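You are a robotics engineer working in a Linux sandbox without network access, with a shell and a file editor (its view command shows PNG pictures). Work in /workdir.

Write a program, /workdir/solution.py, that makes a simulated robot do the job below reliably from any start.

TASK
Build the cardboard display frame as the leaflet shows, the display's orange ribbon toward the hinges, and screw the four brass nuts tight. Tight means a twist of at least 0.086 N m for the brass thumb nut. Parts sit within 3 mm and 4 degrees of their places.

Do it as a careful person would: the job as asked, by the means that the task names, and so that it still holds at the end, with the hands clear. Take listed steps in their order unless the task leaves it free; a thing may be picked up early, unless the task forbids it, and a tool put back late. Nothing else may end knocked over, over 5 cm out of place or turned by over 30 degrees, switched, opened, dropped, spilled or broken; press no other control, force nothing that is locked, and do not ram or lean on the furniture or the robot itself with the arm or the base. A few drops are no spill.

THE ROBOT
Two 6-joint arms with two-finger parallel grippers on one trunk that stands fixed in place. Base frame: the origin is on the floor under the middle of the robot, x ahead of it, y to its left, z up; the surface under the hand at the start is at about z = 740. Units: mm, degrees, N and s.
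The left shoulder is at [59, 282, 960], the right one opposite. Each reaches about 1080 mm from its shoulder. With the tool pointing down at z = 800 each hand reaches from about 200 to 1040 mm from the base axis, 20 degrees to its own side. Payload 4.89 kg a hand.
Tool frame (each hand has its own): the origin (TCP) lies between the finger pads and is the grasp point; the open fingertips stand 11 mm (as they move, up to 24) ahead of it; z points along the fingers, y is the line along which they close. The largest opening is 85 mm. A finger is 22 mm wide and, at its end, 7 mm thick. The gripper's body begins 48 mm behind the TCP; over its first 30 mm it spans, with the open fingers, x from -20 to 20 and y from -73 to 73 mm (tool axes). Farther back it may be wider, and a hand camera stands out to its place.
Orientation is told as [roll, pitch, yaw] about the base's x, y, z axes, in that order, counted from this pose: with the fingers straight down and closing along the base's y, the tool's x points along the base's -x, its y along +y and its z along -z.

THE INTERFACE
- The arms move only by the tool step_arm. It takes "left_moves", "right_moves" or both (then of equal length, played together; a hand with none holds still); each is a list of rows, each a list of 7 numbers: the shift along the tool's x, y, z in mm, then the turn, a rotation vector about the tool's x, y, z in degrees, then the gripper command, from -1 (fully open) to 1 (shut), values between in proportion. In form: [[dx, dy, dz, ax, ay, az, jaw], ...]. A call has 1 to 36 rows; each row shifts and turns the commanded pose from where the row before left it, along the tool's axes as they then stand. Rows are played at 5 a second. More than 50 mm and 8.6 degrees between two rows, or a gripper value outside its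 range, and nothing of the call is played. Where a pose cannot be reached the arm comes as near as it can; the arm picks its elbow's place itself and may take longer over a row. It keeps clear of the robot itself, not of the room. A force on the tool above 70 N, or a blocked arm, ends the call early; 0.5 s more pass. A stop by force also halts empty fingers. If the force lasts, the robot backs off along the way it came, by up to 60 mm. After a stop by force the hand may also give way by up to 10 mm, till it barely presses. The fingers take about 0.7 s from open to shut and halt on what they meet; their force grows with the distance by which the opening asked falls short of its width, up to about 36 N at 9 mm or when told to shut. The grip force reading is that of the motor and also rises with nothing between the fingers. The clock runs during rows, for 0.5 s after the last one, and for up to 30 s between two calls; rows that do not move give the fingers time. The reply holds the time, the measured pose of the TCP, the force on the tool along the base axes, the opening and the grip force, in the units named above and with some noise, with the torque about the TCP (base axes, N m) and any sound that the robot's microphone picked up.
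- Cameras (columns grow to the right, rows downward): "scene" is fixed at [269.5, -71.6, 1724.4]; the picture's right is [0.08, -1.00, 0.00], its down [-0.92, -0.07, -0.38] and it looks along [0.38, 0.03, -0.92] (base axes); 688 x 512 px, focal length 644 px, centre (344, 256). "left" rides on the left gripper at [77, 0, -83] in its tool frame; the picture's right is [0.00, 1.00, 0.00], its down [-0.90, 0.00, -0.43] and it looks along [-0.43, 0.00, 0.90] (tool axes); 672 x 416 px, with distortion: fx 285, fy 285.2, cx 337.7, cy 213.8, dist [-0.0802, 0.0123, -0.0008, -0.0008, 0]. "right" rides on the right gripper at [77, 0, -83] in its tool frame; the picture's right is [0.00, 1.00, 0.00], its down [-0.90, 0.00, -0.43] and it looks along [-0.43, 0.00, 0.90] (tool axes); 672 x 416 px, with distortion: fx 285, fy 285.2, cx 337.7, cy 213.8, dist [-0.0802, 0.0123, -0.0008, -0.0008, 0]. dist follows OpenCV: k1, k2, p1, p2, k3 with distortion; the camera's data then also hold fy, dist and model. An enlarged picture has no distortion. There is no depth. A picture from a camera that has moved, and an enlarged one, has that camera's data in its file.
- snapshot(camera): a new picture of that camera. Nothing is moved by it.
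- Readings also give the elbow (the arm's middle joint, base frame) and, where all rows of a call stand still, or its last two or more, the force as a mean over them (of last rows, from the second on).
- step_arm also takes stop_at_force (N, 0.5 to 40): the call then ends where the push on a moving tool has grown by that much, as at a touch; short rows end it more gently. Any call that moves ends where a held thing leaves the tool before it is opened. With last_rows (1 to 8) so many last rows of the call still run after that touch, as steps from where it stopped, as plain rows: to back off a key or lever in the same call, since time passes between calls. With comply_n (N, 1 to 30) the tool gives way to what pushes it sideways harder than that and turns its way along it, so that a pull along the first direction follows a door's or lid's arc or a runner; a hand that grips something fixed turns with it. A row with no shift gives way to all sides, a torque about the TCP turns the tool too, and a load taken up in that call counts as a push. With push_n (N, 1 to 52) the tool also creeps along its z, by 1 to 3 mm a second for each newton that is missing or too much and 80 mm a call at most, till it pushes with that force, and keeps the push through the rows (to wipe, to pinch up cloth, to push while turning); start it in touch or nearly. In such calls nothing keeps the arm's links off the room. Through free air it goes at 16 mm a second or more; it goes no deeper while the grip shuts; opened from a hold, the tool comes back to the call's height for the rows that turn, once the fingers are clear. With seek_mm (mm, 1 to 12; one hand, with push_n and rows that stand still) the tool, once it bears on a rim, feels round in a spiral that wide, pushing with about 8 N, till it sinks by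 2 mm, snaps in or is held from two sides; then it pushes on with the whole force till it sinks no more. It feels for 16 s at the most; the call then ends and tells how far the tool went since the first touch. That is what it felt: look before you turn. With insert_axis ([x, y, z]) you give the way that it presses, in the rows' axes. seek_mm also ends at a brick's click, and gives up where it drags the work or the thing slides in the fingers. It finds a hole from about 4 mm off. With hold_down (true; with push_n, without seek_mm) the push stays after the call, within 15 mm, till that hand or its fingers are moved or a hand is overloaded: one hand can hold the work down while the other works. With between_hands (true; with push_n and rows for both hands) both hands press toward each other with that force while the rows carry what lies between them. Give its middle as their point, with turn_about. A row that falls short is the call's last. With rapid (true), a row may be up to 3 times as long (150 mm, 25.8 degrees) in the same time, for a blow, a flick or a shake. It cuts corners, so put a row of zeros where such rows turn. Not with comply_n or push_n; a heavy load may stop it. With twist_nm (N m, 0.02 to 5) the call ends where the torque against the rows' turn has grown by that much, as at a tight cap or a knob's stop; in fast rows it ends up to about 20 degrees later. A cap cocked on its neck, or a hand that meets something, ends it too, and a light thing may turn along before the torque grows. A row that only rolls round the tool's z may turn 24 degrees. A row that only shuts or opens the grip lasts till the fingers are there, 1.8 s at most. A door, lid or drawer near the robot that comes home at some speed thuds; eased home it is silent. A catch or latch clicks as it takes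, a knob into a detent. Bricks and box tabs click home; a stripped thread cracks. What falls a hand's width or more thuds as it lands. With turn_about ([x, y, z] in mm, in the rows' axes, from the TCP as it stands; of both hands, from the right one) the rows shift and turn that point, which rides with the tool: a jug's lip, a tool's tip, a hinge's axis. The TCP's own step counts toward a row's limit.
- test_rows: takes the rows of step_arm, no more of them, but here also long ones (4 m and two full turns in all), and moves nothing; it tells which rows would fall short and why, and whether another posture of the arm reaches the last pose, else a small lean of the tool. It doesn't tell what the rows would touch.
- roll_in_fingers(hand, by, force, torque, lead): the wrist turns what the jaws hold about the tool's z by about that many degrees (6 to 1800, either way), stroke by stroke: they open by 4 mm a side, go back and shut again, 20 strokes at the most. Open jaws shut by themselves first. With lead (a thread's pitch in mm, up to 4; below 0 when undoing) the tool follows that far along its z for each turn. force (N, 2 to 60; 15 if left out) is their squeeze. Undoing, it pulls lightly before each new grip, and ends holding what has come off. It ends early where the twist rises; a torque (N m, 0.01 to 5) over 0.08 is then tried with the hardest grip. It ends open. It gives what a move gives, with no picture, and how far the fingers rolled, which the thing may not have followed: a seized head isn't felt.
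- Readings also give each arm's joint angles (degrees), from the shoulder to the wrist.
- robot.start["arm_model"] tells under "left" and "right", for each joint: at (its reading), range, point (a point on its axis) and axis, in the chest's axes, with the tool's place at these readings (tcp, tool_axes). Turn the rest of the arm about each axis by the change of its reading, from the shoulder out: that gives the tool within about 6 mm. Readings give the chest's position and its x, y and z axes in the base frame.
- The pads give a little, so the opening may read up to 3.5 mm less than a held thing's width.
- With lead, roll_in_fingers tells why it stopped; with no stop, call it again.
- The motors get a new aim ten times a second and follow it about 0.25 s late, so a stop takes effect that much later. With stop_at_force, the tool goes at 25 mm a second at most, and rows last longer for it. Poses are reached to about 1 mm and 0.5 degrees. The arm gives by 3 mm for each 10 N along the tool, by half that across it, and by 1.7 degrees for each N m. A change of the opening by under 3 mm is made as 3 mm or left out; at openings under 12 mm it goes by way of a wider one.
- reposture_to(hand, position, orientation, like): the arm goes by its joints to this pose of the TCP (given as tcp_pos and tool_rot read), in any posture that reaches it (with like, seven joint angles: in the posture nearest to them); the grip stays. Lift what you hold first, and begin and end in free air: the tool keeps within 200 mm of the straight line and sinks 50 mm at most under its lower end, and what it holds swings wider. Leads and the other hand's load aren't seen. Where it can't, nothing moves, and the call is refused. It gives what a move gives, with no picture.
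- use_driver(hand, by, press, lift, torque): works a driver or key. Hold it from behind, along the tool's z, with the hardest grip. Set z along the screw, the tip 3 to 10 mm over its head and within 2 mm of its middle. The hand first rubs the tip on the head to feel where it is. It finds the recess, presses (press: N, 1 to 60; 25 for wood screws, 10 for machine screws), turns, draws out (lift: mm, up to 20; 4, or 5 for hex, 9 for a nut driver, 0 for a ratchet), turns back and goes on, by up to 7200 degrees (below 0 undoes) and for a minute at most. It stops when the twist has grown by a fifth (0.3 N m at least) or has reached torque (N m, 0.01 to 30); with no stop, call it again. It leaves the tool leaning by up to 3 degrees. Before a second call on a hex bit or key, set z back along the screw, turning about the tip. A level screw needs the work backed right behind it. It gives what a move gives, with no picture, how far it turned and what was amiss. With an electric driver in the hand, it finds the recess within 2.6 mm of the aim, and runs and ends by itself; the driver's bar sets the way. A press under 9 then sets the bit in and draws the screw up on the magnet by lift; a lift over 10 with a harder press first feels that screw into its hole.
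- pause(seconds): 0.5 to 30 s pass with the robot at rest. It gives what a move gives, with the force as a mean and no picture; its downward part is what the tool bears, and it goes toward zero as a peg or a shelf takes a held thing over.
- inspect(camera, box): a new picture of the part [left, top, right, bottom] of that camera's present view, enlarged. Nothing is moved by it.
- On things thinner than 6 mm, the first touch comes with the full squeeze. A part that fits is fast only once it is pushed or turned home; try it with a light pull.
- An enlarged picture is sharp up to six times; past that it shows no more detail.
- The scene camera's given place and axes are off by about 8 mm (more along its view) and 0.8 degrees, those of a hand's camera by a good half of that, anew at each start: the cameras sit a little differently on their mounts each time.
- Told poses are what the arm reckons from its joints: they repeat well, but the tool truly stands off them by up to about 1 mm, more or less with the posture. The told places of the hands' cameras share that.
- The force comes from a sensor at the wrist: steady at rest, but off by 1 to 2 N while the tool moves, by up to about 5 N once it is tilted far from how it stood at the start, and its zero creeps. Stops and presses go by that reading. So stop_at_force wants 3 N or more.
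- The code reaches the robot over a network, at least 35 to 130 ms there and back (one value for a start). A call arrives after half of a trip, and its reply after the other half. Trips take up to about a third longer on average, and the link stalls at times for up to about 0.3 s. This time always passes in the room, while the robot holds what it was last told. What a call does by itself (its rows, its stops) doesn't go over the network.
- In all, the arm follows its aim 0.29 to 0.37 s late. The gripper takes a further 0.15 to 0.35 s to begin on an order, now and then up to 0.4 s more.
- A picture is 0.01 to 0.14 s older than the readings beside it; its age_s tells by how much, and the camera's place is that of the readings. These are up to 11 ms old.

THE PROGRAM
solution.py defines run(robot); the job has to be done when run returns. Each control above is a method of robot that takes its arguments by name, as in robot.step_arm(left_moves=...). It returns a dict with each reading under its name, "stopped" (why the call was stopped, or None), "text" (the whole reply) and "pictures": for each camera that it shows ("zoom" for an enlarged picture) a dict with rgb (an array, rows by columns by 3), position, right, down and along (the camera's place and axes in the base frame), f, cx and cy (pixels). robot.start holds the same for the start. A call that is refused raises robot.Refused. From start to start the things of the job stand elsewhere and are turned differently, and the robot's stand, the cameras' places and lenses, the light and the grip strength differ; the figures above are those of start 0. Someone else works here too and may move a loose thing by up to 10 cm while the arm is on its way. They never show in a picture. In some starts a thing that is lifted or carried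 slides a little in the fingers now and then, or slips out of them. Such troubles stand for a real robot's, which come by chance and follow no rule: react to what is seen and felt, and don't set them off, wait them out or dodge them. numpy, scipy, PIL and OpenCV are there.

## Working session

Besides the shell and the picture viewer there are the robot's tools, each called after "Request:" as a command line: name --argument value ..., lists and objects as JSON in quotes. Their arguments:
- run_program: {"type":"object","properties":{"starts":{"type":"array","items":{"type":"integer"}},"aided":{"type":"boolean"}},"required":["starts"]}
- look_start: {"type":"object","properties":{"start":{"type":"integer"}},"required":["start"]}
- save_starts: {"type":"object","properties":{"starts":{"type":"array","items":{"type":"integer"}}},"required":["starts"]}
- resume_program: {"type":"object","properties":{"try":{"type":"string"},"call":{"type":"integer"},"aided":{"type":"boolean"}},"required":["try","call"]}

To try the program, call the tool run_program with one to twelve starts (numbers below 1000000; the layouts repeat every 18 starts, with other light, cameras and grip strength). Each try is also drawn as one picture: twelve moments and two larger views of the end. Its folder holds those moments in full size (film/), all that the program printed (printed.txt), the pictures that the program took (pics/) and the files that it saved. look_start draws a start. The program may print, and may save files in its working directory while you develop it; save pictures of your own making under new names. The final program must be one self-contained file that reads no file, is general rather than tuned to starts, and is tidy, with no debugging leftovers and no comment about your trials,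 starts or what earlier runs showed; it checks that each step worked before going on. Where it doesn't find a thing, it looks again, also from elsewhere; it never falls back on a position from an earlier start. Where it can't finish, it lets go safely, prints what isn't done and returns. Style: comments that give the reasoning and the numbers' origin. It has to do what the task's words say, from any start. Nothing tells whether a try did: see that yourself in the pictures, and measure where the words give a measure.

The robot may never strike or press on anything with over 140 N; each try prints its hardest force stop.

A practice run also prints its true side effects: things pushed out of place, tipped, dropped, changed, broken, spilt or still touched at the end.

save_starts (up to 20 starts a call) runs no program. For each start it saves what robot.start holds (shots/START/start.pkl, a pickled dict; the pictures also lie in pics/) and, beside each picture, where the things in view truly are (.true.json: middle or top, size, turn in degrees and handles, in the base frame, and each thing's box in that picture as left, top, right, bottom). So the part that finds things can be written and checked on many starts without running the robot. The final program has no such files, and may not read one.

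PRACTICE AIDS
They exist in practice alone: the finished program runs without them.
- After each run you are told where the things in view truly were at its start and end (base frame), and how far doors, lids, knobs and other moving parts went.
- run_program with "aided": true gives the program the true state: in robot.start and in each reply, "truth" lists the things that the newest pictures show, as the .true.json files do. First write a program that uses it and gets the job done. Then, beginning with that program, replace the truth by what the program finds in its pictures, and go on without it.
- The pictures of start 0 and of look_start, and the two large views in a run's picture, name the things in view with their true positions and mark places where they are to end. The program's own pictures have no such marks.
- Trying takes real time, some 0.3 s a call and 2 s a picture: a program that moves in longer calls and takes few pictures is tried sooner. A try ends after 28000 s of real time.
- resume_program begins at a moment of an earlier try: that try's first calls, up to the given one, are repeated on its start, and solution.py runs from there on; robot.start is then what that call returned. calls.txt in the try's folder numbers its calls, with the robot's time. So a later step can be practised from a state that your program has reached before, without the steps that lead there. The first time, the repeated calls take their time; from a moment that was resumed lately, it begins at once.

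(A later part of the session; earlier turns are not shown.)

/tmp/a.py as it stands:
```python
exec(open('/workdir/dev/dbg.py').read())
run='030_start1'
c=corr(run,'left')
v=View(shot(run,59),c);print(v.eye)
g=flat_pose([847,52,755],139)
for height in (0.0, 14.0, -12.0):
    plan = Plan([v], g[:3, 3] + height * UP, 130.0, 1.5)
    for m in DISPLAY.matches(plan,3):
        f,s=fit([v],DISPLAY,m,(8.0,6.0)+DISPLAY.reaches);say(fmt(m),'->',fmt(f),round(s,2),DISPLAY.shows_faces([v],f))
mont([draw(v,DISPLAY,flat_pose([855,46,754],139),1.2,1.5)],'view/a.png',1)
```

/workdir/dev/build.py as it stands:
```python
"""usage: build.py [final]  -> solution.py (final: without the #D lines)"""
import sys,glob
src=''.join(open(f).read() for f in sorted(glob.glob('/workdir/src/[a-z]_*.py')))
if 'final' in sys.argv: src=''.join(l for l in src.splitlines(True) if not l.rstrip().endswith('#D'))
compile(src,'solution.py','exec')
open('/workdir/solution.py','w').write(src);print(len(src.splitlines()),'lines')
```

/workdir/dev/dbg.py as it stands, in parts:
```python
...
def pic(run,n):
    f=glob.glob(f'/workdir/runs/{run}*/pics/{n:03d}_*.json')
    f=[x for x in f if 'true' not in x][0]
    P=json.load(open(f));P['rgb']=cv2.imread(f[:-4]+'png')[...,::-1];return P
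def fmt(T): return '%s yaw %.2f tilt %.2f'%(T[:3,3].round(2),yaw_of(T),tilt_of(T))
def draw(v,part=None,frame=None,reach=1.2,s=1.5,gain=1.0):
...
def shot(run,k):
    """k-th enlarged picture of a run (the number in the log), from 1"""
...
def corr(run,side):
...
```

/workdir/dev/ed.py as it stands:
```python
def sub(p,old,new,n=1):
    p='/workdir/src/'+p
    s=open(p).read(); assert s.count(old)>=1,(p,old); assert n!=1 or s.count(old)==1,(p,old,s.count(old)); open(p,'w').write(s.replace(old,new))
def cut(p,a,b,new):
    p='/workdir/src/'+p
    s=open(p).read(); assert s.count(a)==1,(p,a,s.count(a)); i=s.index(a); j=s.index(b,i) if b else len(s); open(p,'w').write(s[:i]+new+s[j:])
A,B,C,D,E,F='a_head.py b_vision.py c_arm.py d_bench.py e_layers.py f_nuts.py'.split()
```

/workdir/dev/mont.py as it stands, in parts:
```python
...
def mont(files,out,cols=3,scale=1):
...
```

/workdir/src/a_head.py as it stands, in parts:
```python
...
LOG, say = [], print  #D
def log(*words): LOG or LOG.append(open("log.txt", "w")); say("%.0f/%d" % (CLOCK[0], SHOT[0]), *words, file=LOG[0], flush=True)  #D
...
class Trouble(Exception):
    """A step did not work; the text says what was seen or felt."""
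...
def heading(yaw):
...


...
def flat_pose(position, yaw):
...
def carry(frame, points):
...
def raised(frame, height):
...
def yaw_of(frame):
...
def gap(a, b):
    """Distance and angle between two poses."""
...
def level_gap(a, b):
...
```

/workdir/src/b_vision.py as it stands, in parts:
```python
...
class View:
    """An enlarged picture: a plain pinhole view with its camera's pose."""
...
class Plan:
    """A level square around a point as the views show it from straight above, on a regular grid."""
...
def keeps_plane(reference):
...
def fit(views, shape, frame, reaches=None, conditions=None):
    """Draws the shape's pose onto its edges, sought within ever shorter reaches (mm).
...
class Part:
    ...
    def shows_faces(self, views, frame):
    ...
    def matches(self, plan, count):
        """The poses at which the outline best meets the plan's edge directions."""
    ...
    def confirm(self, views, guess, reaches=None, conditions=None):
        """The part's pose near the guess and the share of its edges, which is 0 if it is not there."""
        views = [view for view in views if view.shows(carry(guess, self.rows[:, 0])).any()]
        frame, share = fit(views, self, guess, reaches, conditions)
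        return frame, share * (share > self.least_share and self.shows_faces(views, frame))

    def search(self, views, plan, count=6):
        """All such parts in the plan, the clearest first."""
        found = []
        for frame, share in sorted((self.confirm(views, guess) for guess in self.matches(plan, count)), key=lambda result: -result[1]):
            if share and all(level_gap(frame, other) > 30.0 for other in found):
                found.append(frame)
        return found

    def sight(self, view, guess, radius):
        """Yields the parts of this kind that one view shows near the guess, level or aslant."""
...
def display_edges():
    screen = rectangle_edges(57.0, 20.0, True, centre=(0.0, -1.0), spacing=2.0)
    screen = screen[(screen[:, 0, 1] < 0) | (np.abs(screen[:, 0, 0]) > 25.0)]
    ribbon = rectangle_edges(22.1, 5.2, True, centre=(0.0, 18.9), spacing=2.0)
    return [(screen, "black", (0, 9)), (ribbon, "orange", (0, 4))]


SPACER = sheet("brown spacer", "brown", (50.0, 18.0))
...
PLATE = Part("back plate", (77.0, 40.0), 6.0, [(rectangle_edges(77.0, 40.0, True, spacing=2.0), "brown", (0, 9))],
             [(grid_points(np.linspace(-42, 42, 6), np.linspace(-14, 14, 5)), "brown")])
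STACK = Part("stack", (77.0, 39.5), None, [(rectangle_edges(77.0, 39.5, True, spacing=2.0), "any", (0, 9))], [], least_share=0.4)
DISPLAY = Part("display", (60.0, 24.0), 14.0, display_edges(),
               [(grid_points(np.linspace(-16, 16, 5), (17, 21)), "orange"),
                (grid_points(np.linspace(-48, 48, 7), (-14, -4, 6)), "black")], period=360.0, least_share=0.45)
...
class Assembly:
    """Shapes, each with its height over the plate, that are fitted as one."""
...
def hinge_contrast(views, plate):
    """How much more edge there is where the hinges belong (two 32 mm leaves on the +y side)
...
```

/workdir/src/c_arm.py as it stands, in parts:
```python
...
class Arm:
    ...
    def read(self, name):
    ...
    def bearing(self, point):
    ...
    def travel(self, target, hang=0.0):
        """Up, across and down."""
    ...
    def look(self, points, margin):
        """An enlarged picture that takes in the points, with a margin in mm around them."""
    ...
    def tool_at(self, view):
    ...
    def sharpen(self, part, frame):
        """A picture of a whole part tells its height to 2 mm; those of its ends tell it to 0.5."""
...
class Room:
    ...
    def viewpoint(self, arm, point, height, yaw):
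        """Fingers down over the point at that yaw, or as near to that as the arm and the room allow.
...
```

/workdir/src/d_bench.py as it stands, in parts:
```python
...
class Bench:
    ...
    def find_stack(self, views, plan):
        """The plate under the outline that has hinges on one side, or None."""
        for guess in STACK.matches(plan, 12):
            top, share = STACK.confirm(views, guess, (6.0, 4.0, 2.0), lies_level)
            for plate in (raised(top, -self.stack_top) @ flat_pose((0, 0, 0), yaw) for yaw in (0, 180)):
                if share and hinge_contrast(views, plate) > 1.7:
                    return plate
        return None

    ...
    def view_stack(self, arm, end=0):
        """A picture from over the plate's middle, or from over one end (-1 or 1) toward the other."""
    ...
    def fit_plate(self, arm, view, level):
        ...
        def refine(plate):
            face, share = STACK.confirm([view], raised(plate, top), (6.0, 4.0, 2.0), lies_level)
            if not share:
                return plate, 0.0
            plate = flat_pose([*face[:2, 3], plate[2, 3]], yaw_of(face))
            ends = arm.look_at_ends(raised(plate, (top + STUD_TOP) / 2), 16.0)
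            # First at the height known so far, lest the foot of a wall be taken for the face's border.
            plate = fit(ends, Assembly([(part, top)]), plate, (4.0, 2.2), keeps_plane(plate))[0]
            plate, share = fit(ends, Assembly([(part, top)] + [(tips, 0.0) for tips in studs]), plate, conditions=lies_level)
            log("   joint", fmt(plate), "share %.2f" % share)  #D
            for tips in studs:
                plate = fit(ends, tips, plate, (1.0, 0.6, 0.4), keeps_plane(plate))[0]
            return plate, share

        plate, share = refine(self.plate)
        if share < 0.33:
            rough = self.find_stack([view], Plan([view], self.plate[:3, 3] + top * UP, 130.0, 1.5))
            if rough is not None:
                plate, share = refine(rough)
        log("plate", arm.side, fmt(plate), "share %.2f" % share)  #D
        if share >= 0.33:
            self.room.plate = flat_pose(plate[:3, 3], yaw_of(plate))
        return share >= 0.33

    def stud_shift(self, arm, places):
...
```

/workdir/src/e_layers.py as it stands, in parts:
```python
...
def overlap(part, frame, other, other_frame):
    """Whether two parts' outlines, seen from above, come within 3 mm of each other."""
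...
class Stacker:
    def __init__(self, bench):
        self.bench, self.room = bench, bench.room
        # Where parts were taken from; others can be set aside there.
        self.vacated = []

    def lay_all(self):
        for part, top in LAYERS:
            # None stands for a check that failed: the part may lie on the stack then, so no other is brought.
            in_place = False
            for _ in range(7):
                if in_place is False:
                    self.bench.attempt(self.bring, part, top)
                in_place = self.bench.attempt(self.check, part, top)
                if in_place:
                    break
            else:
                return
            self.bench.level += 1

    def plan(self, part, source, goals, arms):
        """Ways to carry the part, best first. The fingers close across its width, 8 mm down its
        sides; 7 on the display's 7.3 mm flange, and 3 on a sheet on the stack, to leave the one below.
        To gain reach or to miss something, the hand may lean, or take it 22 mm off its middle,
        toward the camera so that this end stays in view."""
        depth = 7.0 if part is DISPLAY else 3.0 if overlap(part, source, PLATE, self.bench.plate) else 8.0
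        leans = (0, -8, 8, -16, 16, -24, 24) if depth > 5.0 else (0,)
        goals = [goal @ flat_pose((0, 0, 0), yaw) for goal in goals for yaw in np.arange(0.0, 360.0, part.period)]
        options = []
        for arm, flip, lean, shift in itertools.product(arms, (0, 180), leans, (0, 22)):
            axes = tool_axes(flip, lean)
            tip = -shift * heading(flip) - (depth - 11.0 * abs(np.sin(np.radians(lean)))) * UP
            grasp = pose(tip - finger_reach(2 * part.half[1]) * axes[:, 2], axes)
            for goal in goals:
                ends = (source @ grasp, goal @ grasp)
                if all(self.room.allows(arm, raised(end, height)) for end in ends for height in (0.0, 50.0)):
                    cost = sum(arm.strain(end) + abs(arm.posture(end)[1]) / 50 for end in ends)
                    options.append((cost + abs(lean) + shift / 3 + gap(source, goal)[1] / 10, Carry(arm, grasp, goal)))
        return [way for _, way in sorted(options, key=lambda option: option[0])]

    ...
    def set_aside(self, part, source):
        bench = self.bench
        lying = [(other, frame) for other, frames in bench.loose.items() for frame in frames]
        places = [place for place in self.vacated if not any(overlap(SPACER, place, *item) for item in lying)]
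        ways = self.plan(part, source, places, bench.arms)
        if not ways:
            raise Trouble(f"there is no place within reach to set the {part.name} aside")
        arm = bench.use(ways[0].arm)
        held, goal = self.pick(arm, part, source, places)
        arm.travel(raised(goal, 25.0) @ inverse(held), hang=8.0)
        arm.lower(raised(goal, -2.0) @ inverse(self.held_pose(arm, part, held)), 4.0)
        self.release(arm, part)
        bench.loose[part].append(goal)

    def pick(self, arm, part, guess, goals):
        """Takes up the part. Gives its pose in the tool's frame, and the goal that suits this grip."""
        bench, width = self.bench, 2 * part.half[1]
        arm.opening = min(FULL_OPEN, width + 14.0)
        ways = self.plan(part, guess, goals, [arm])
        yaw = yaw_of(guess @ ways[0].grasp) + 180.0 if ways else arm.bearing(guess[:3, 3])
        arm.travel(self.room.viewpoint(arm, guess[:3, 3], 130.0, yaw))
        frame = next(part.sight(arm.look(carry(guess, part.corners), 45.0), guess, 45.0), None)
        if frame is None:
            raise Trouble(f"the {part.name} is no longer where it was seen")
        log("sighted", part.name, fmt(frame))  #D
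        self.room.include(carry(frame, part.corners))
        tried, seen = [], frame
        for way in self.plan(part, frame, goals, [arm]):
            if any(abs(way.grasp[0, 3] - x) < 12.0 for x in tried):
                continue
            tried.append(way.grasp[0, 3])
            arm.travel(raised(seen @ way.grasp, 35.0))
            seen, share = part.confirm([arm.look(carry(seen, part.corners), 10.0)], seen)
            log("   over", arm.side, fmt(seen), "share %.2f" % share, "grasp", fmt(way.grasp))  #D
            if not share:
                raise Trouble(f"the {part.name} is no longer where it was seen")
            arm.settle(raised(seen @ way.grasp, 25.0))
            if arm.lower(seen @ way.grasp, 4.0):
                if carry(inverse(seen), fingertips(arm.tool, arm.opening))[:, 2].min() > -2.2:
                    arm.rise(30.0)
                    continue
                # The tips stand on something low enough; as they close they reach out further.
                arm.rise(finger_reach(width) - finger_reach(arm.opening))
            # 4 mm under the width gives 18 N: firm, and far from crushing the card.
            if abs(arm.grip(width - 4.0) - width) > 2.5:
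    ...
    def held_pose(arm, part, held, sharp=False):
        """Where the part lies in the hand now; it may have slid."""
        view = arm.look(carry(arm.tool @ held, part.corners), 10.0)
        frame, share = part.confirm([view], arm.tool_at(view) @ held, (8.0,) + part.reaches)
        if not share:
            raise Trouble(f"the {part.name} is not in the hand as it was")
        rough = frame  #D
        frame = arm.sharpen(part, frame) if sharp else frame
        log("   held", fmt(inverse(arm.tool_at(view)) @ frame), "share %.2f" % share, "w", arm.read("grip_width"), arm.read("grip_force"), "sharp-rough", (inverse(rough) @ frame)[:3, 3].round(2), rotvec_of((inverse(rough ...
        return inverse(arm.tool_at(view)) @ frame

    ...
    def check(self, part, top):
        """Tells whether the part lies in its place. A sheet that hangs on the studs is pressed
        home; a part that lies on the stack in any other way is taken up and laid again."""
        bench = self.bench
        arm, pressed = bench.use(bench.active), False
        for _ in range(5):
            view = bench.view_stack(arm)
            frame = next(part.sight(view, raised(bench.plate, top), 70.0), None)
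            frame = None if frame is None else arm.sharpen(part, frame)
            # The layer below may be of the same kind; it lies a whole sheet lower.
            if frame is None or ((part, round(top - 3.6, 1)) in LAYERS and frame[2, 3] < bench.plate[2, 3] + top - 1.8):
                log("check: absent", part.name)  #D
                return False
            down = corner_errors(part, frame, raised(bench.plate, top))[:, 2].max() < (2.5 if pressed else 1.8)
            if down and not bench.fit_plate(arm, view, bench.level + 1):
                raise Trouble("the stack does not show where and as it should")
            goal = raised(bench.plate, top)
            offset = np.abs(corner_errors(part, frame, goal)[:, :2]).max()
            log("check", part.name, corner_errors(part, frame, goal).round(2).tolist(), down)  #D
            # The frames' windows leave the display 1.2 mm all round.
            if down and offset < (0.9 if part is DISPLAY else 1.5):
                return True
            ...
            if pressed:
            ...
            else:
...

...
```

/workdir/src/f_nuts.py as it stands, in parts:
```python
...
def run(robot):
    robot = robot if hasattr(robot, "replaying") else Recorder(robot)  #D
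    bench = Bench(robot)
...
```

View /workdir/view/a.png

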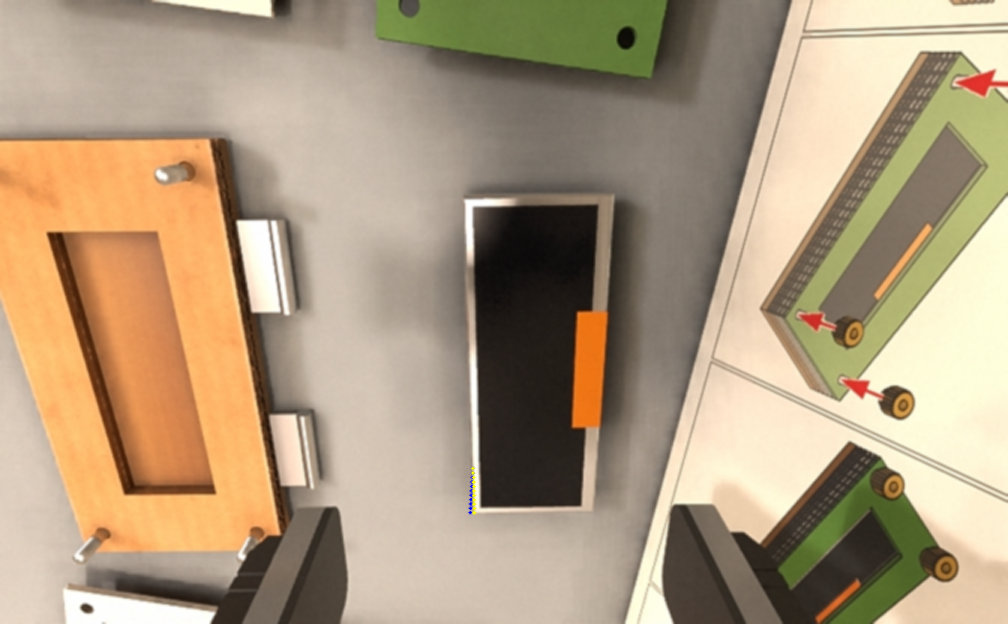

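```bash
cd /workdir; sed -i "s#runs/{run}\*#runs/{run}#g" dev/dbg.py; python /tmp/a.py
```

```text
[904.11053703   8.69188075 962.78988424]
[855.  45. 755.] yaw 138.00 tilt 0.00 -> [853.84  46.13 751.99] yaw 139.36 tilt 1.02 0.68 False
[886.5  78.  755. ] yaw 135.00 tilt 0.00 -> [894.03  66.3  770.27] yaw 139.32 tilt 5.96 0.48 False
[871.5  93.  755. ] yaw 138.00 tilt 0.00 -> [878.4   79.59 771.54] yaw 139.23 tilt 6.72 0.49 False
[861.  42. 769.] yaw 138.00 tilt 0.00 -> [854.16  44.29 766.68] yaw 138.56 tilt 9.87 0.56 False
[888.   73.5 769. ] yaw 138.00 tilt 0.00 -> [894.9   65.3  771.83] yaw 139.32 tilt 3.63 0.47 False
[865.5  93.  769. ] yaw 138.00 tilt 0.00 -> [894.91  65.27 771.87] yaw 139.31 tilt 3.56 0.47 False
[850.5  48.  743. ] yaw 141.00 tilt 0.00 -> [853.84  46.14 751.94] yaw 139.36 tilt 1.07 0.68 False
[868.5 100.5 743. ] yaw 138.00 tilt 0.00 -> [872.64  86.84 765.98] yaw 136.90 tilt 8.71 0.46 False
[888.   79.5 743. ] yaw 135.00 tilt 0.00 -> [1155.11 -189.86  749.77] yaw 136.53 tilt 5.05 0.0 False
```

View /workdir/view/a.png

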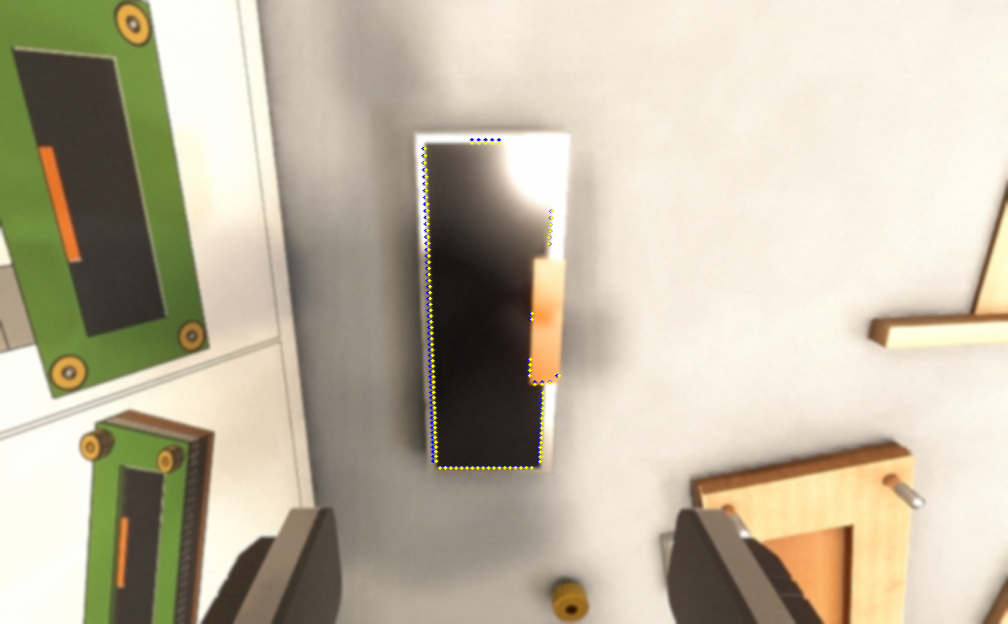

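```bash
cd /workdir; sed -n 5,16p runs/030_start106/log.txt | cut -c1-160; awk '/^3[0-9][0-9]\/|^[4-6][0-9][0-9]\//' runs/030_start106/log.txt | grep -v "joint\|TROUBLE\|overview\|survey\|plate " | cut -c1-190 | sed -n 6,60p; grep -B4 -A3 "stack does not" runs/030_start133/log.txt | cut -c1-160; grep -B6 "amiss" runs/030_start130/log.txt | cut -c1-160
```

```text
88/26 plate left [631.35   8.19 746.  ] yaw -45.93 tilt 0.00 share 0.00
88/26 PRINT Noticed: the stack does not show where and as it should.
88/26 TROUBLE in bring
97/27 check: absent brown spacer
102/36 overview plate [631.33   8.19 741.58] yaw -45.93 tilt 0.07
102/36 survey {'brown spacer': [array([438.,  64.]), array([ 764., -134.])], 'display': [array([774.,  68.])], 'white frame': [array([517., 139.]), array([ 679.
112/37 plate left [631.35   8.19 746.  ] yaw -45.93 tilt 0.00 share 0.00
112/37 PRINT Noticed: the stack does not show where and as it should.
112/37 TROUBLE in bring
120/38 check: absent brown spacer
125/47 overview plate [631.35   8.19 741.51] yaw -45.93 tilt 0.07
125/47 survey {'brown spacer': [array([438.,  64.]), array([ 764., -134.])], 'display': [array([774.,  68.])], 'white frame': [array([517., 139.]), array([ 679.
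334/122    held [ 0.57 -0.13  5.89] yaw -0.16 tilt 179.86 share 0.88 w 77.9 17.9 sharp-rough [0. 0. 0.] [0. 0. 0.]
334/122    stop right 336.6 stopped in row 9 (right hand): the held thing left the tool; the commanded pose is now the measured one [ 0.6 -0.3  0.3]
337/122 PRINT Noticed: the right hand did not get to [636.  -7. 817.] (stopped in row 9 (right hand): the held thing left the tool; the commanded pose is now the measured one).
346/125 check: absent white frame
379/150 sighted white frame [ 653.39 -125.95  763.71] yaw 131.65 tilt 11.46
382/151    over right [ 653.48 -126.12  763.42] yaw 131.61 tilt 11.45 share 1.00 grasp [-0.    0.   10.73] yaw -0.00 tilt 180.00
388/151 PRINT Noticed: the fingers closed to 72.5 mm, not on the white frame.
398/154 check: absent white frame
433/179 sighted white frame [ 651.97 -127.16  763.26] yaw 132.16 tilt 11.34
436/180    over right [ 651.8  -127.34  763.14] yaw 132.16 tilt 11.35 share 1.00 grasp [-0.    0.   10.73] yaw -0.00 tilt 180.00
443/180 PRINT Noticed: the fingers closed to 72.9 mm, not on the white frame.
453/183 check: absent white frame
488/208 sighted white frame [ 654.27 -124.93  763.42] yaw 132.47 tilt 11.58
491/209    over right [ 654.48 -125.24  763.61] yaw 132.48 tilt 11.60 share 1.00 grasp [-0.    0.   10.73] yaw -0.00 tilt 180.00
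500/210 PRINT Noticed: the white frame is not in the hand as it was.
517/213 check: absent white frame
551/238 sighted white frame [ 655.88 -123.19  763.49] yaw 132.88 tilt 11.67
553/239    over right [ 655.78 -123.15  763.75] yaw 132.89 tilt 11.74 share 1.00 grasp [-0.    0.   10.73] yaw -0.00 tilt 180.00
560/239 PRINT Noticed: the fingers closed to 74.3 mm, not on the white frame.
570/242 check: absent white frame
603/267 sighted white frame [ 656.26 -122.99  763.64] yaw 133.09 tilt 11.76
605/268    over right [ 656.29 -123.14  763.61] yaw 133.09 tilt 11.75 share 1.00 grasp [-0.    0.   10.73] yaw -0.00 tilt 180.00
615/269 PRINT Noticed: the white frame is not in the hand as it was.
615/269    stop left 615.3 stopped in row 1 (right hand): the held thing left the tool; the commanded pose is now the measured one [ 0.3  0.2 -0.5]
623/272 check: absent white frame
660/297 sighted white frame [ 661.45 -116.73  763.31] yaw 133.82 tilt 13.27
662/298    over right [ 661.46 -116.8   763.2 ] yaw 133.81 tilt 13.26 share 1.00 grasp [-0.    0.   10.73] yaw -0.00 tilt 180.00
672/299    held [-0.95 -0.03  9.93] yaw -0.12 tilt 179.69 share 0.93 w 77.9 17.0 sharp-rough [0. 0. 0.] [0. 0. 0.]
676/300    near studs [-0.02  0.11  0.  ] share 0.80
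678/303    held [-0.93 -0.09  9.92] yaw -0.14 tilt 179.69 share 0.94 w 77.9 17.6 sharp-rough [ 0.02  0.02 -0.04] [-0.03  0.01  0.01]
682/303    hover [[-0.5, 0.27], [-0.02, 0.27], [-0.5, -0.67], [-0.02, -0.67]]
684/303    lowered: touched False short -0.8 entered 14.8 [[-0.69, 0.08], [-0.21, 0.07], [-0.69, -0.86], [-0.21, -0.87]]
690/308 check white frame [[0.13, 0.42, 0.25], [0.53, 0.41, 0.15], [0.13, -0.37, 0.12], [0.53, -0.37, 0.02]] True
198/68    lowered: touched False short 2.4 entered 24.1 [[-0.21, 0.07], [-0.36, 0.07], [-0.21, 0.45], [-0.36, 0.45]]
204/73    joint [724.03  25.69 746.13] yaw -37.35 tilt 0.01 share 0.29
204/75    joint [723.92  25.6  746.15] yaw -37.26 tilt 0.01 share 0.29
204/75 plate left [723.57  25.96 746.15] yaw -37.26 tilt 0.00 share 0.29
204/75 PRINT Noticed: the stack does not show where and as it should.
204/75 TROUBLE in check
213/80    joint [725.41  27.51 746.19] yaw -37.49 tilt 0.00 share 0.66
213/80 plate left [725.37  27.5  746.19] yaw -37.50 tilt 0.01 share 0.66
203/74    held [ 0.93 -0.14 13.97] yaw -179.98 tilt 179.84 share 0.93 w 48.0 17.5 sharp-rough [-0.08 -0.03  0.15] [-0.01  0.04 -0.02]
205/74    hover [[0.47, 0.06], [0.62, 0.06], [0.47, -0.31], [0.62, -0.31]]
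206/74    lowered: touched False short 1.5 entered 25.0 [[0.54, -0.03], [0.69, -0.04], [0.54, -0.41], [0.69, -0.41]]
212/79    joint [622.25 -70.69 747.71] yaw -43.65 tilt 0.02 share 0.47
212/79 plate left [622.21 -70.63 747.71] yaw -43.64 tilt 0.00 share 0.47
212/79 check display [[0.79, 0.0, -1.18], [0.92, 0.0, -1.19], [0.79, -0.32, -0.93], [0.92, -0.32, -0.95]] True
212/79 PRINT The display lies amiss on the stack.
```

```bash
cd /workdir; grep -n "joint\|plate left\|check" runs/030_start133/log.txt | sed -n 8,20p | cut -c1-150; sed -n 17,20p runs/030_start106/log.txt | cut -c1-120; cat > /tmp/a.py <<'E'
exec(open('/workdir/dev/dbg.py').read())
ims=[]
run='030_start106'
v=View(shot(run,26),corr(run,'left'))
g=flat_pose([631.35,8.19,746],-45.93)
f,s=fit([v],STACK,g,(6.,4.,2.),lies_level);say(fmt(f),s);ims.append(draw(v,STACK,f,2,1.3))
plan=Plan([v],g[:3,3],130.,1.5)
for m in STACK.matches(plan,4):
    f,s=fit([v],STACK,m,(6.,4.,2.),lies_level);say(fmt(m),fmt(f),round(s,2),hinge_contrast([v],f),hinge_contrast([v],f@flat_pose((0,0,0),180)))
run='030_start133'
for k in (69,72,73):
    v=View(shot(run,k),corr(run,'left'))
    ims.append(draw(v,SPACER,raised(flat_pose([724.03,25.69,746.13],-37.35),7.2),1.0,1.3))
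mont(ims,'view/a.png',2)
E
python /tmp/a.py
```

```text
26:162/55    joint [725.51  27.2  746.49] yaw -37.42 tilt 0.01 share 0.74
27:162/55 plate left [725.48  27.25 746.49] yaw -37.44 tilt 0.00 share 0.74
28:162/55 check brown spacer [[0.24, -0.58, -0.13], [-0.05, -0.58, -0.13], [0.24, -0.01, -0.06], [-0.05, -0.01, -0.06]] True
29:165/58    joint [725.5   27.2  746.48] yaw -37.42 tilt 0.01 share 0.74
30:165/58 plate left [725.48  27.26 746.47] yaw -37.44 tilt 0.01 share 0.74
42:204/73    joint [724.03  25.69 746.13] yaw -37.35 tilt 0.01 share 0.29
43:204/75    joint [723.92  25.6  746.15] yaw -37.26 tilt 0.01 share 0.29
44:204/75 plate left [723.57  25.96 746.15] yaw -37.26 tilt 0.00 share 0.29
46:204/75 TROUBLE in check
47:213/80    joint [725.41  27.51 746.19] yaw -37.49 tilt 0.00 share 0.66
48:213/80 plate left [725.37  27.5  746.19] yaw -37.50 tilt 0.01 share 0.66
49:213/80 check display [[-0.22, 0.3, -0.31], [-0.41, 0.3, -0.33], [-0.22, 0.79, -0.33], [-0.41, 0.79, -0.35]] True
52:226/92    joint [725.38  27.38 746.2 ] yaw -37.52 tilt 0.00 share 0.66
135/50    joint [623.77   5.02 746.5 ] yaw -45.73 tilt 0.01 share 0.79
135/50 plate left [623.66   5.3  746.5 ] yaw -45.68 tilt 0.00 share 0.79
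139/51 sighted brown spacer [428.88  59.58 755.96] yaw 135.22 tilt 0.33
142/52    over left [428.9   59.82 756.13] yaw 135.21 tilt 0.08 share 0.93 grasp [-0.    0.    5.73] yaw -0.00 tilt 180.
[627.21   8.93 747.09] yaw -45.66 tilt 0.01 0.3805309734513274
[622.85   5.69 746.  ] yaw 135.00 tilt 0.00 [623.26   5.4  747.77] yaw 134.23 tilt 0.06 0.81 0.5640056 1.5084952
[609.35  19.19 746.  ] yaw 135.00 tilt 0.00 [609.24  19.96 749.07] yaw 134.40 tilt 0.00 0.7 0.48735633 0.3208494
[646.85 -18.31 746.  ] yaw 135.00 tilt 0.00 [645.03 -16.72 748.85] yaw 134.32 tilt 0.00 0.54 0.36592737 0.26766577
[655.85 -27.31 746.  ] yaw 135.00 tilt 0.00 [653.39 -25.28 748.9 ] yaw 134.30 tilt 0.01 0.5 0.27326575 0.050502412
```

View /workdir/view/a.png

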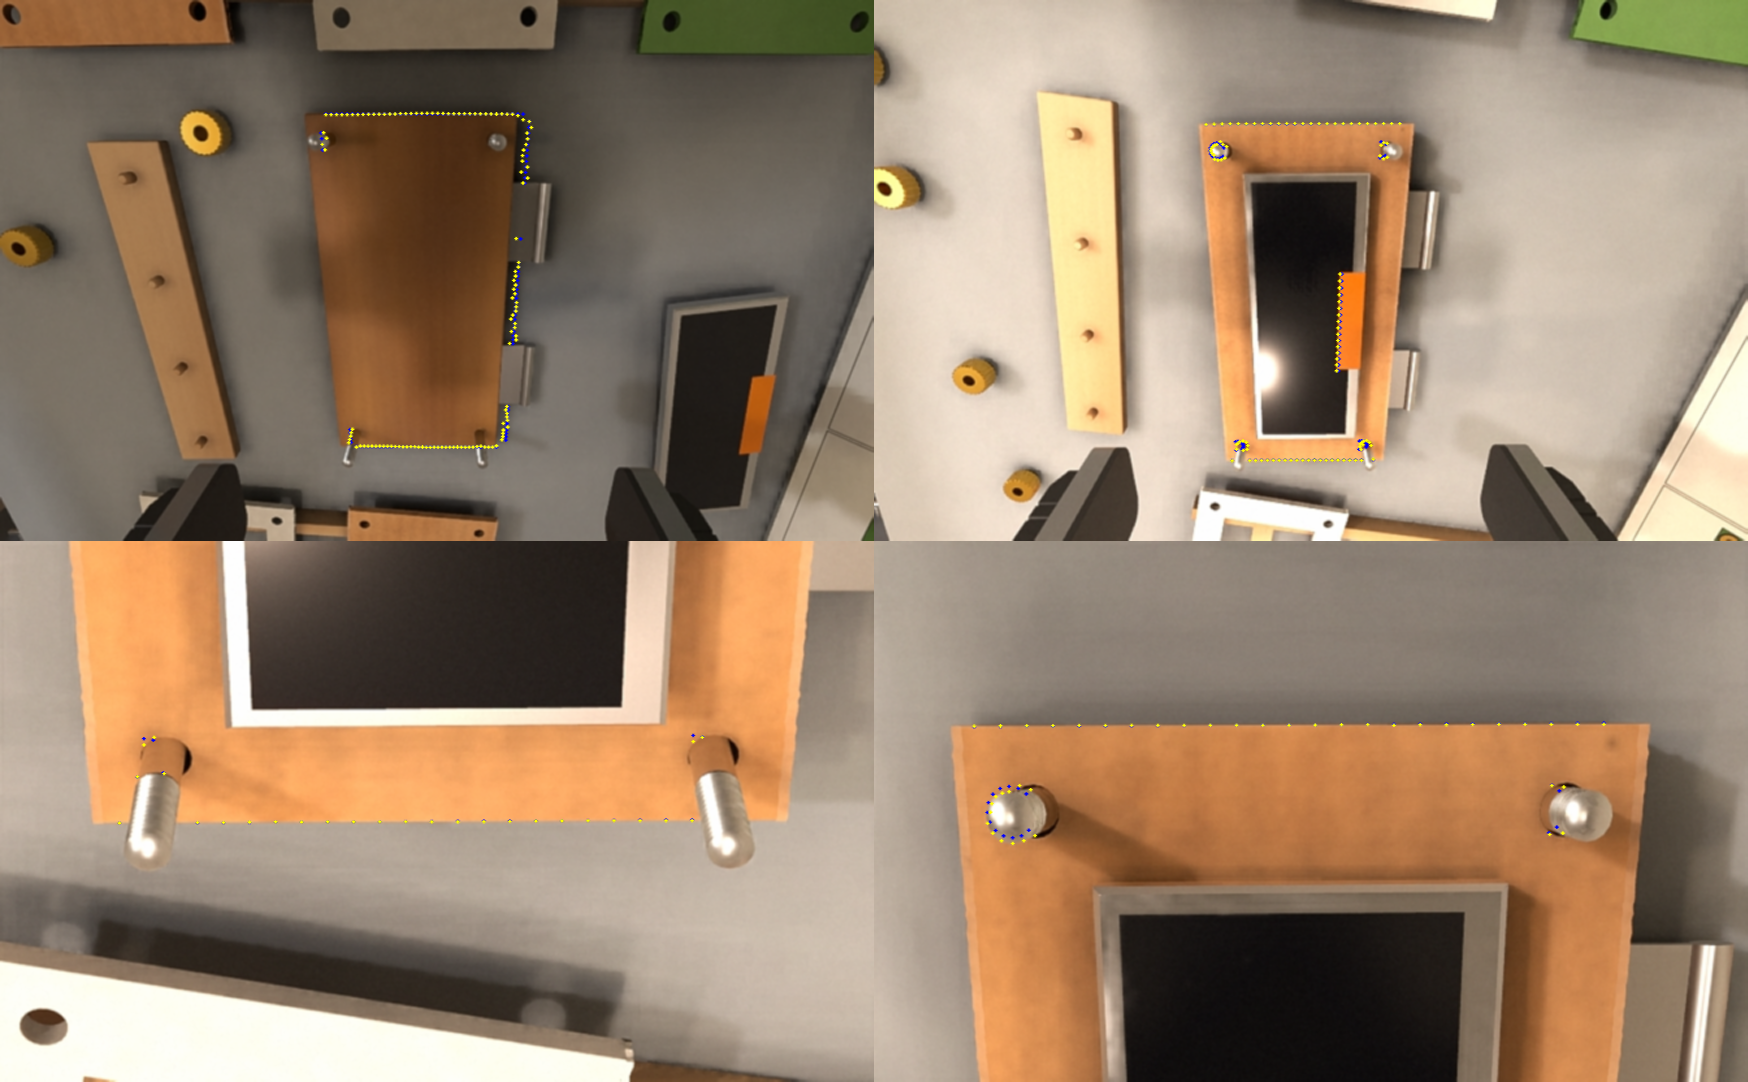

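```bash
cd /workdir; cat > /tmp/e.py <<'E'
exec(open('/workdir/dev/ed.py').read())
sub(D,'''            # First at the height known so far, lest the foot of a wall be taken for the face's border.
            plate = fit(ends, Assembly([(part, top)]), plate, (4.0, 2.2), keeps_plane(plate))[0]
''','')
sub(D,'''            face, share = STACK.confirm([view], raised(plate, top), (6.0, 4.0, 2.0), lies_level)
            if not share:
                return plate, 0.0
            plate = flat_pose([*face[:2, 3], plate[2, 3]], yaw_of(face))
''','''            face = flat_pose([*plate[:2, 3], self.plate[2, 3] + top], yaw_of(plate))
            face, share = STACK.confirm([view], face, (6.0, 4.0, 2.0), keeps_plane(face))
            if not share:
                return plate, 0.0
            plate = raised(face, -top)
''')
sub(D,'''        if share >= 0.33:
            self.room.plate = flat_pose(plate[:3, 3], yaw_of(plate))
        return share >= 0.33
''','''        # The two hands agree on its height within 2 mm; a fit to the foot of a wall is off by 3.6.
        if share < 0.33 or (level and abs(plate[2, 3] - self.plate[2, 3]) > 2.7):
            return False
        self.room.plate = flat_pose(plate[:3, 3], yaw_of(plate))
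        return True
''')
sub(D,'''        """The plate under the outline that has hinges on one side, or None."""''','''        """The plate under the outline that lies about where it did or has hinges on one side, or None."""''')
sub(D,'''                if share and hinge_contrast(views, plate) > 1.7:
''','''                familiar = self.plate is not None and level_gap(plate, self.plate) < 22.0 and gap(plate, self.plate)[1] < 8.0
                if share and (familiar or hinge_contrast(views, plate) > 1.7):
''')
sub(B,'''(ribbon, "orange", (0, 4))]''','''(ribbon, "brown", (0, 4))]''')
sub(B,'''        """The part's pose near the guess and the share of its edges, which is 0 if it is not there."""''','''        """The part's pose near the guess and the share of its edges, which is 0 if it is not there.
        Glare can bleach a face, so the colours decide only where the edges leave a doubt."""''')
sub(B,'''(share > self.least_share and self.shows_faces(views, frame))''','''(share > self.least_share and (share > 0.72 or self.shows_faces(views, frame)))''')
E
python /tmp/e.py; cat > /tmp/a.py <<'E'
exec(open('/workdir/dev/dbg.py').read())
run='030_start1'
c=corr(run,'left')
g=flat_pose([847,52,755],139)
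for k in (59,73):
  for gain in (1,1.2):
    p=shot(run,k);v=View(dict(p,rgb=np.minimum(p['rgb']*gain,255)),c)
    plan = Plan([v], g[:3, 3], 130.0, 1.5)
    for m in DISPLAY.matches(plan,2):
        f,s=fit([v],DISPLAY,m,(8.0,6.0)+DISPLAY.reaches);say(fmt(m),'->',fmt(f),round(s,2),DISPLAY.shows_faces([v],f))
    m=flat_pose([855,45,754],139+180);f,s=fit([v],DISPLAY,m,(8.0,6.0)+DISPLAY.reaches);say('flip',fmt(f),round(s,2),DISPLAY.shows_faces([v],f))
E
python /tmp/a.py; grep -h "over\|held" runs/03*/log.txt runs/026*/log.txt | grep -v nut | grep -o "^[^ ]* *\(over\|held\) .*share [0-9.]*" | awk '{print $2, $NF}' | sort -k2 -n | head -20 | tr '\n' ';'
```

```text
[855.  45. 755.] yaw 138.00 tilt 0.00 -> [853.84  46.07 752.64] yaw 139.34 tilt 0.42 0.83 False
[886.5  78.  755. ] yaw 135.00 tilt 0.00 -> [894.03  66.3  770.27] yaw 139.32 tilt 5.96 0.48 False
flip [855.2   47.69 751.13] yaw -40.61 tilt 1.97 0.49 False
[855.  45. 755.] yaw 138.00 tilt 0.00 -> [853.66  46.25 751.92] yaw 139.26 tilt 0.74 0.75 False
[886.5  78.  755. ] yaw 135.00 tilt 0.00 -> [894.18  66.39 769.59] yaw 139.53 tilt 6.52 0.47 False
flip [855.06  47.91 749.22] yaw -40.55 tilt 3.56 0.48 False
[855.  45. 755.] yaw 138.00 tilt 0.00 -> [853.85  46.08 752.8 ] yaw 139.32 tilt 0.42 0.8 False
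[888.   76.5 755. ] yaw 135.00 tilt 0.00 -> [894.43  65.97 770.3 ] yaw 139.32 tilt 5.83 0.48 False
flip [855.23  47.72 751.35] yaw -40.62 tilt 2.11 0.49 False
[855.  45. 755.] yaw 138.00 tilt 0.00 -> [853.73  46.19 752.49] yaw 139.26 tilt 0.40 0.8 False
[888.   76.5 755. ] yaw 135.00 tilt 0.00 -> [894.51  66.02 769.92] yaw 139.44 tilt 6.12 0.48 False
flip [855.1   47.84 750.22] yaw -40.59 tilt 2.74 0.49 False
over 0.61;held 0.63;held 0.67;held 0.69;held 0.70;held 0.71;held 0.72;held 0.73;held 0.73;held 0.74;held 0.75;held 0.76;held 0.78;held 0.78;held 0.78;held 0.78;held 0.79;held 0.79;held 0.79;held 0.80;
```

```bash
cd /workdir; cat > /tmp/e.py <<'E'
exec(open('/workdir/dev/ed.py').read())
sub(B,'''    def search(self, views, plan, count=6):''','''    def follow(self, view, frame, reaches=None):
        """The new pose of a part that was just seen there, or None. Its long edges alone, which
        also fit a part that has slid lengthwise, make up a third of all."""
        frame, share = fit([view], self, frame, reaches)
        log("      follow share %.2f" % share)  #D
        return frame if share > 0.45 else None

    def search(self, views, plan, count=6):''')
sub(E,'''        self.vacated = []

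''','''        self.vacated = []
        # The arms and grip directions with which the present layer has been tried.
        self.tries = []

''')
sub(E,'''            in_place = False
            for _ in range(7):''','''            in_place, self.tries = False, []
            for _ in range(10):''')
sub(E,'''sides; 7 on the display's 7.3 mm flange, and 3 on a sheet on the stack, to leave the one below.
        To gain reach or to miss something, the hand may lean, or take it 22 mm off its middle,
        toward the camera so that this end stays in view."""
        depth = 7.0 if part is DISPLAY else 3.0 if overlap(part, source, PLATE, self.bench.plate) else 8.0
''','''sides, 7 on the display's 7.3 mm flange; over the stack they stay above the layer below.
        To gain reach or to miss something, the hand may lean, or take it 22 mm off its middle,
        toward the camera so that this end stays in view. What has failed counts as worse."""
        plate, depth = self.bench.plate, 7.0 if part is DISPLAY else 8.0
        if part is not DISPLAY and level_gap(source, plate) < 80.0:
            depth = np.clip(source[2, 3] - plate[2, 3] - self.bench.stack_top - 0.5, 3.0, depth)
''')
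sub(E,'''                    options.append((cost + abs(lean)''','''                    cost += 15.0 * sum(other is arm and ends[0][:3, 0] @ facing > 0.0 for other, facing in self.tries)
                    options.append((cost + abs(lean)''')
cut(E,'''        yaw = yaw_of(guess @ ways[0].grasp) + 180.0 if ways''','''        log("sighted"''','''        yaw = yaw_of(guess @ ways[0].grasp) + 180.0 if ways else arm.bearing(guess[:3, 3])
        # From another side the lamp's glare lies elsewhere.
        for swing in (0.0, 110.0):
            arm.travel(self.room.viewpoint(arm, guess[:3, 3], 130.0, yaw + swing))
            frame = next(part.sight(arm.look(carry(guess, part.corners), 45.0), guess, 45.0), None)
            if frame is not None:
                break
        else:
            self.tries.append((arm, -heading(yaw)))
            raise Trouble(f"the {part.name} is no longer where it was seen")
''')
sub(E,'''            seen, share = part.confirm([arm.look(carry(seen, part.corners), 10.0)], seen)
            log("   over", arm.side, fmt(seen), "share %.2f" % share, "grasp", fmt(way.grasp))  #D
            if not share:
                raise Trouble(f"the {part.name} is no longer where it was seen")
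''','''            self.tries.append((arm, arm.aim[:3, 0]))
            seen = part.follow(arm.look(carry(seen, part.corners), 10.0), seen)
            if seen is None:
                raise Trouble(f"the {part.name} is no longer where it was seen")
            log("   over", arm.side, fmt(seen), "grasp", fmt(way.grasp))  #D
''')
sub(E,'''        frame, share = part.confirm([view], arm.tool_at(view) @ held, (8.0,) + part.reaches)
        if not share:''','''        frame = part.follow(view, arm.tool_at(view) @ held, (8.0,) + part.reaches)
        if frame is None:''')
sub(E,''' @ frame), "share %.2f" % share, "w", arm.read("grip_width"), arm.read("grip_force"), "sharp''',''' @ frame), "w", arm.read("grip_width"), arm.read("grip_force"), "sharp''')
sub(E,'''            view = bench.view_stack(arm)
            frame = next(part.sight(view, raised(bench.plate, top), 70.0), None)
            frame = None if frame is None else arm.sharpen(part, frame)
''','''            for end in (0, 1, -1):
                view = bench.view_stack(arm, end)
                frame = next(part.sight(view, raised(bench.plate, top), 70.0), None)
                if frame is not None:
                    frame = arm.sharpen(part, frame)
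                    break
''')
sub(E,'''        bench.loose[part].append(goal)
''','''        bench.loose[part].append(goal)
        self.tries = []
''')
E
python /tmp/e.py; python dev/build.py; python dev/names.py | grep -v "unused local"; python dev/replay.py 030_start14; grep -c . /tmp/replay/log.txt; grep PRINT /tmp/replay/log.txt
```

```text
1770 lines
unused globals {'run'}
max line 138Traceback (most recent call last):
  File "/workdir/dev/replay.py", line 41, in <module>
    t=time.time();replay(sys.argv[1],float(sys.argv[2]) if len(sys.argv)>2 else 1.0);say('took %.0f s'%(time.time()-t))
                  ~~~~~~^^^^^^^^^^^^^^^^^^^^^^^^^^^^^^^^^^^^^^^^^^^^^^^^^^^^^^^^^^^^
  File "/workdir/dev/replay.py", line 36, in replay
    R=Replay(name,gain,stop);SHOT[0]=0;LOG.clear()
  File "/workdir/dev/replay.py", line 9, in __init__
    with open(s.dir+'/replies.pkl','rb') as f:
         ~~~~^^^^^^^^^^^^^^^^^^^^^^^^^^^
FileNotFoundError: [Errno 2] No such file or directory: '/workdir/runs/030_start14/replies.pkl'
grep: /tmp/replay/log.txt: No such file or directory
grep: /tmp/replay/log.txt: No such file or directory
```

```bash
cd /workdir; ls -la runs/030_start14 | head -20; du -sh runs; df -h /workdir | tail -1
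```

```text
total 1832
drwxr-xr-x  4 agent agent    4096 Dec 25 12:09 .
drwxr-xr-x 55 agent agent    4096 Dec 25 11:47 ..
-rw-r--r--  1 agent agent   13003 Jan  1  1970 calls.txt
drwxr-xr-x  2 agent agent    4096 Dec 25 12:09 film
-rw-r--r--  1 agent agent 1676445 Jan  1  1970 film.png
-rw-r--r--  1 agent agent   18599 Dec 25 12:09 log.txt
drwxr-xr-x  2 agent agent   20480 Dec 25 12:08 pics
-rw-r--r--  1 agent agent   11162 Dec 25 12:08 poses.txt
-rw-r--r--  1 agent agent      48 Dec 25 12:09 printed.txt
-rw-r--r--  1 agent agent   91323 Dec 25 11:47 solution.py
-rw-r--r--  1 agent agent    5293 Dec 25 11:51 state.pkl
3.4G	runs
/dev/vda        252G  5.2G   76G   7% /
```

```bash
cd /workdir; sed -i 's/robot = robot if hasattr(robot, "replaying") else Recorder(robot)/robot = robot if type(robot).__name__ == "Replay" else Recorder(robot)/' src/f_nuts.py; python dev/build.py
```

```text
1770 lines
```

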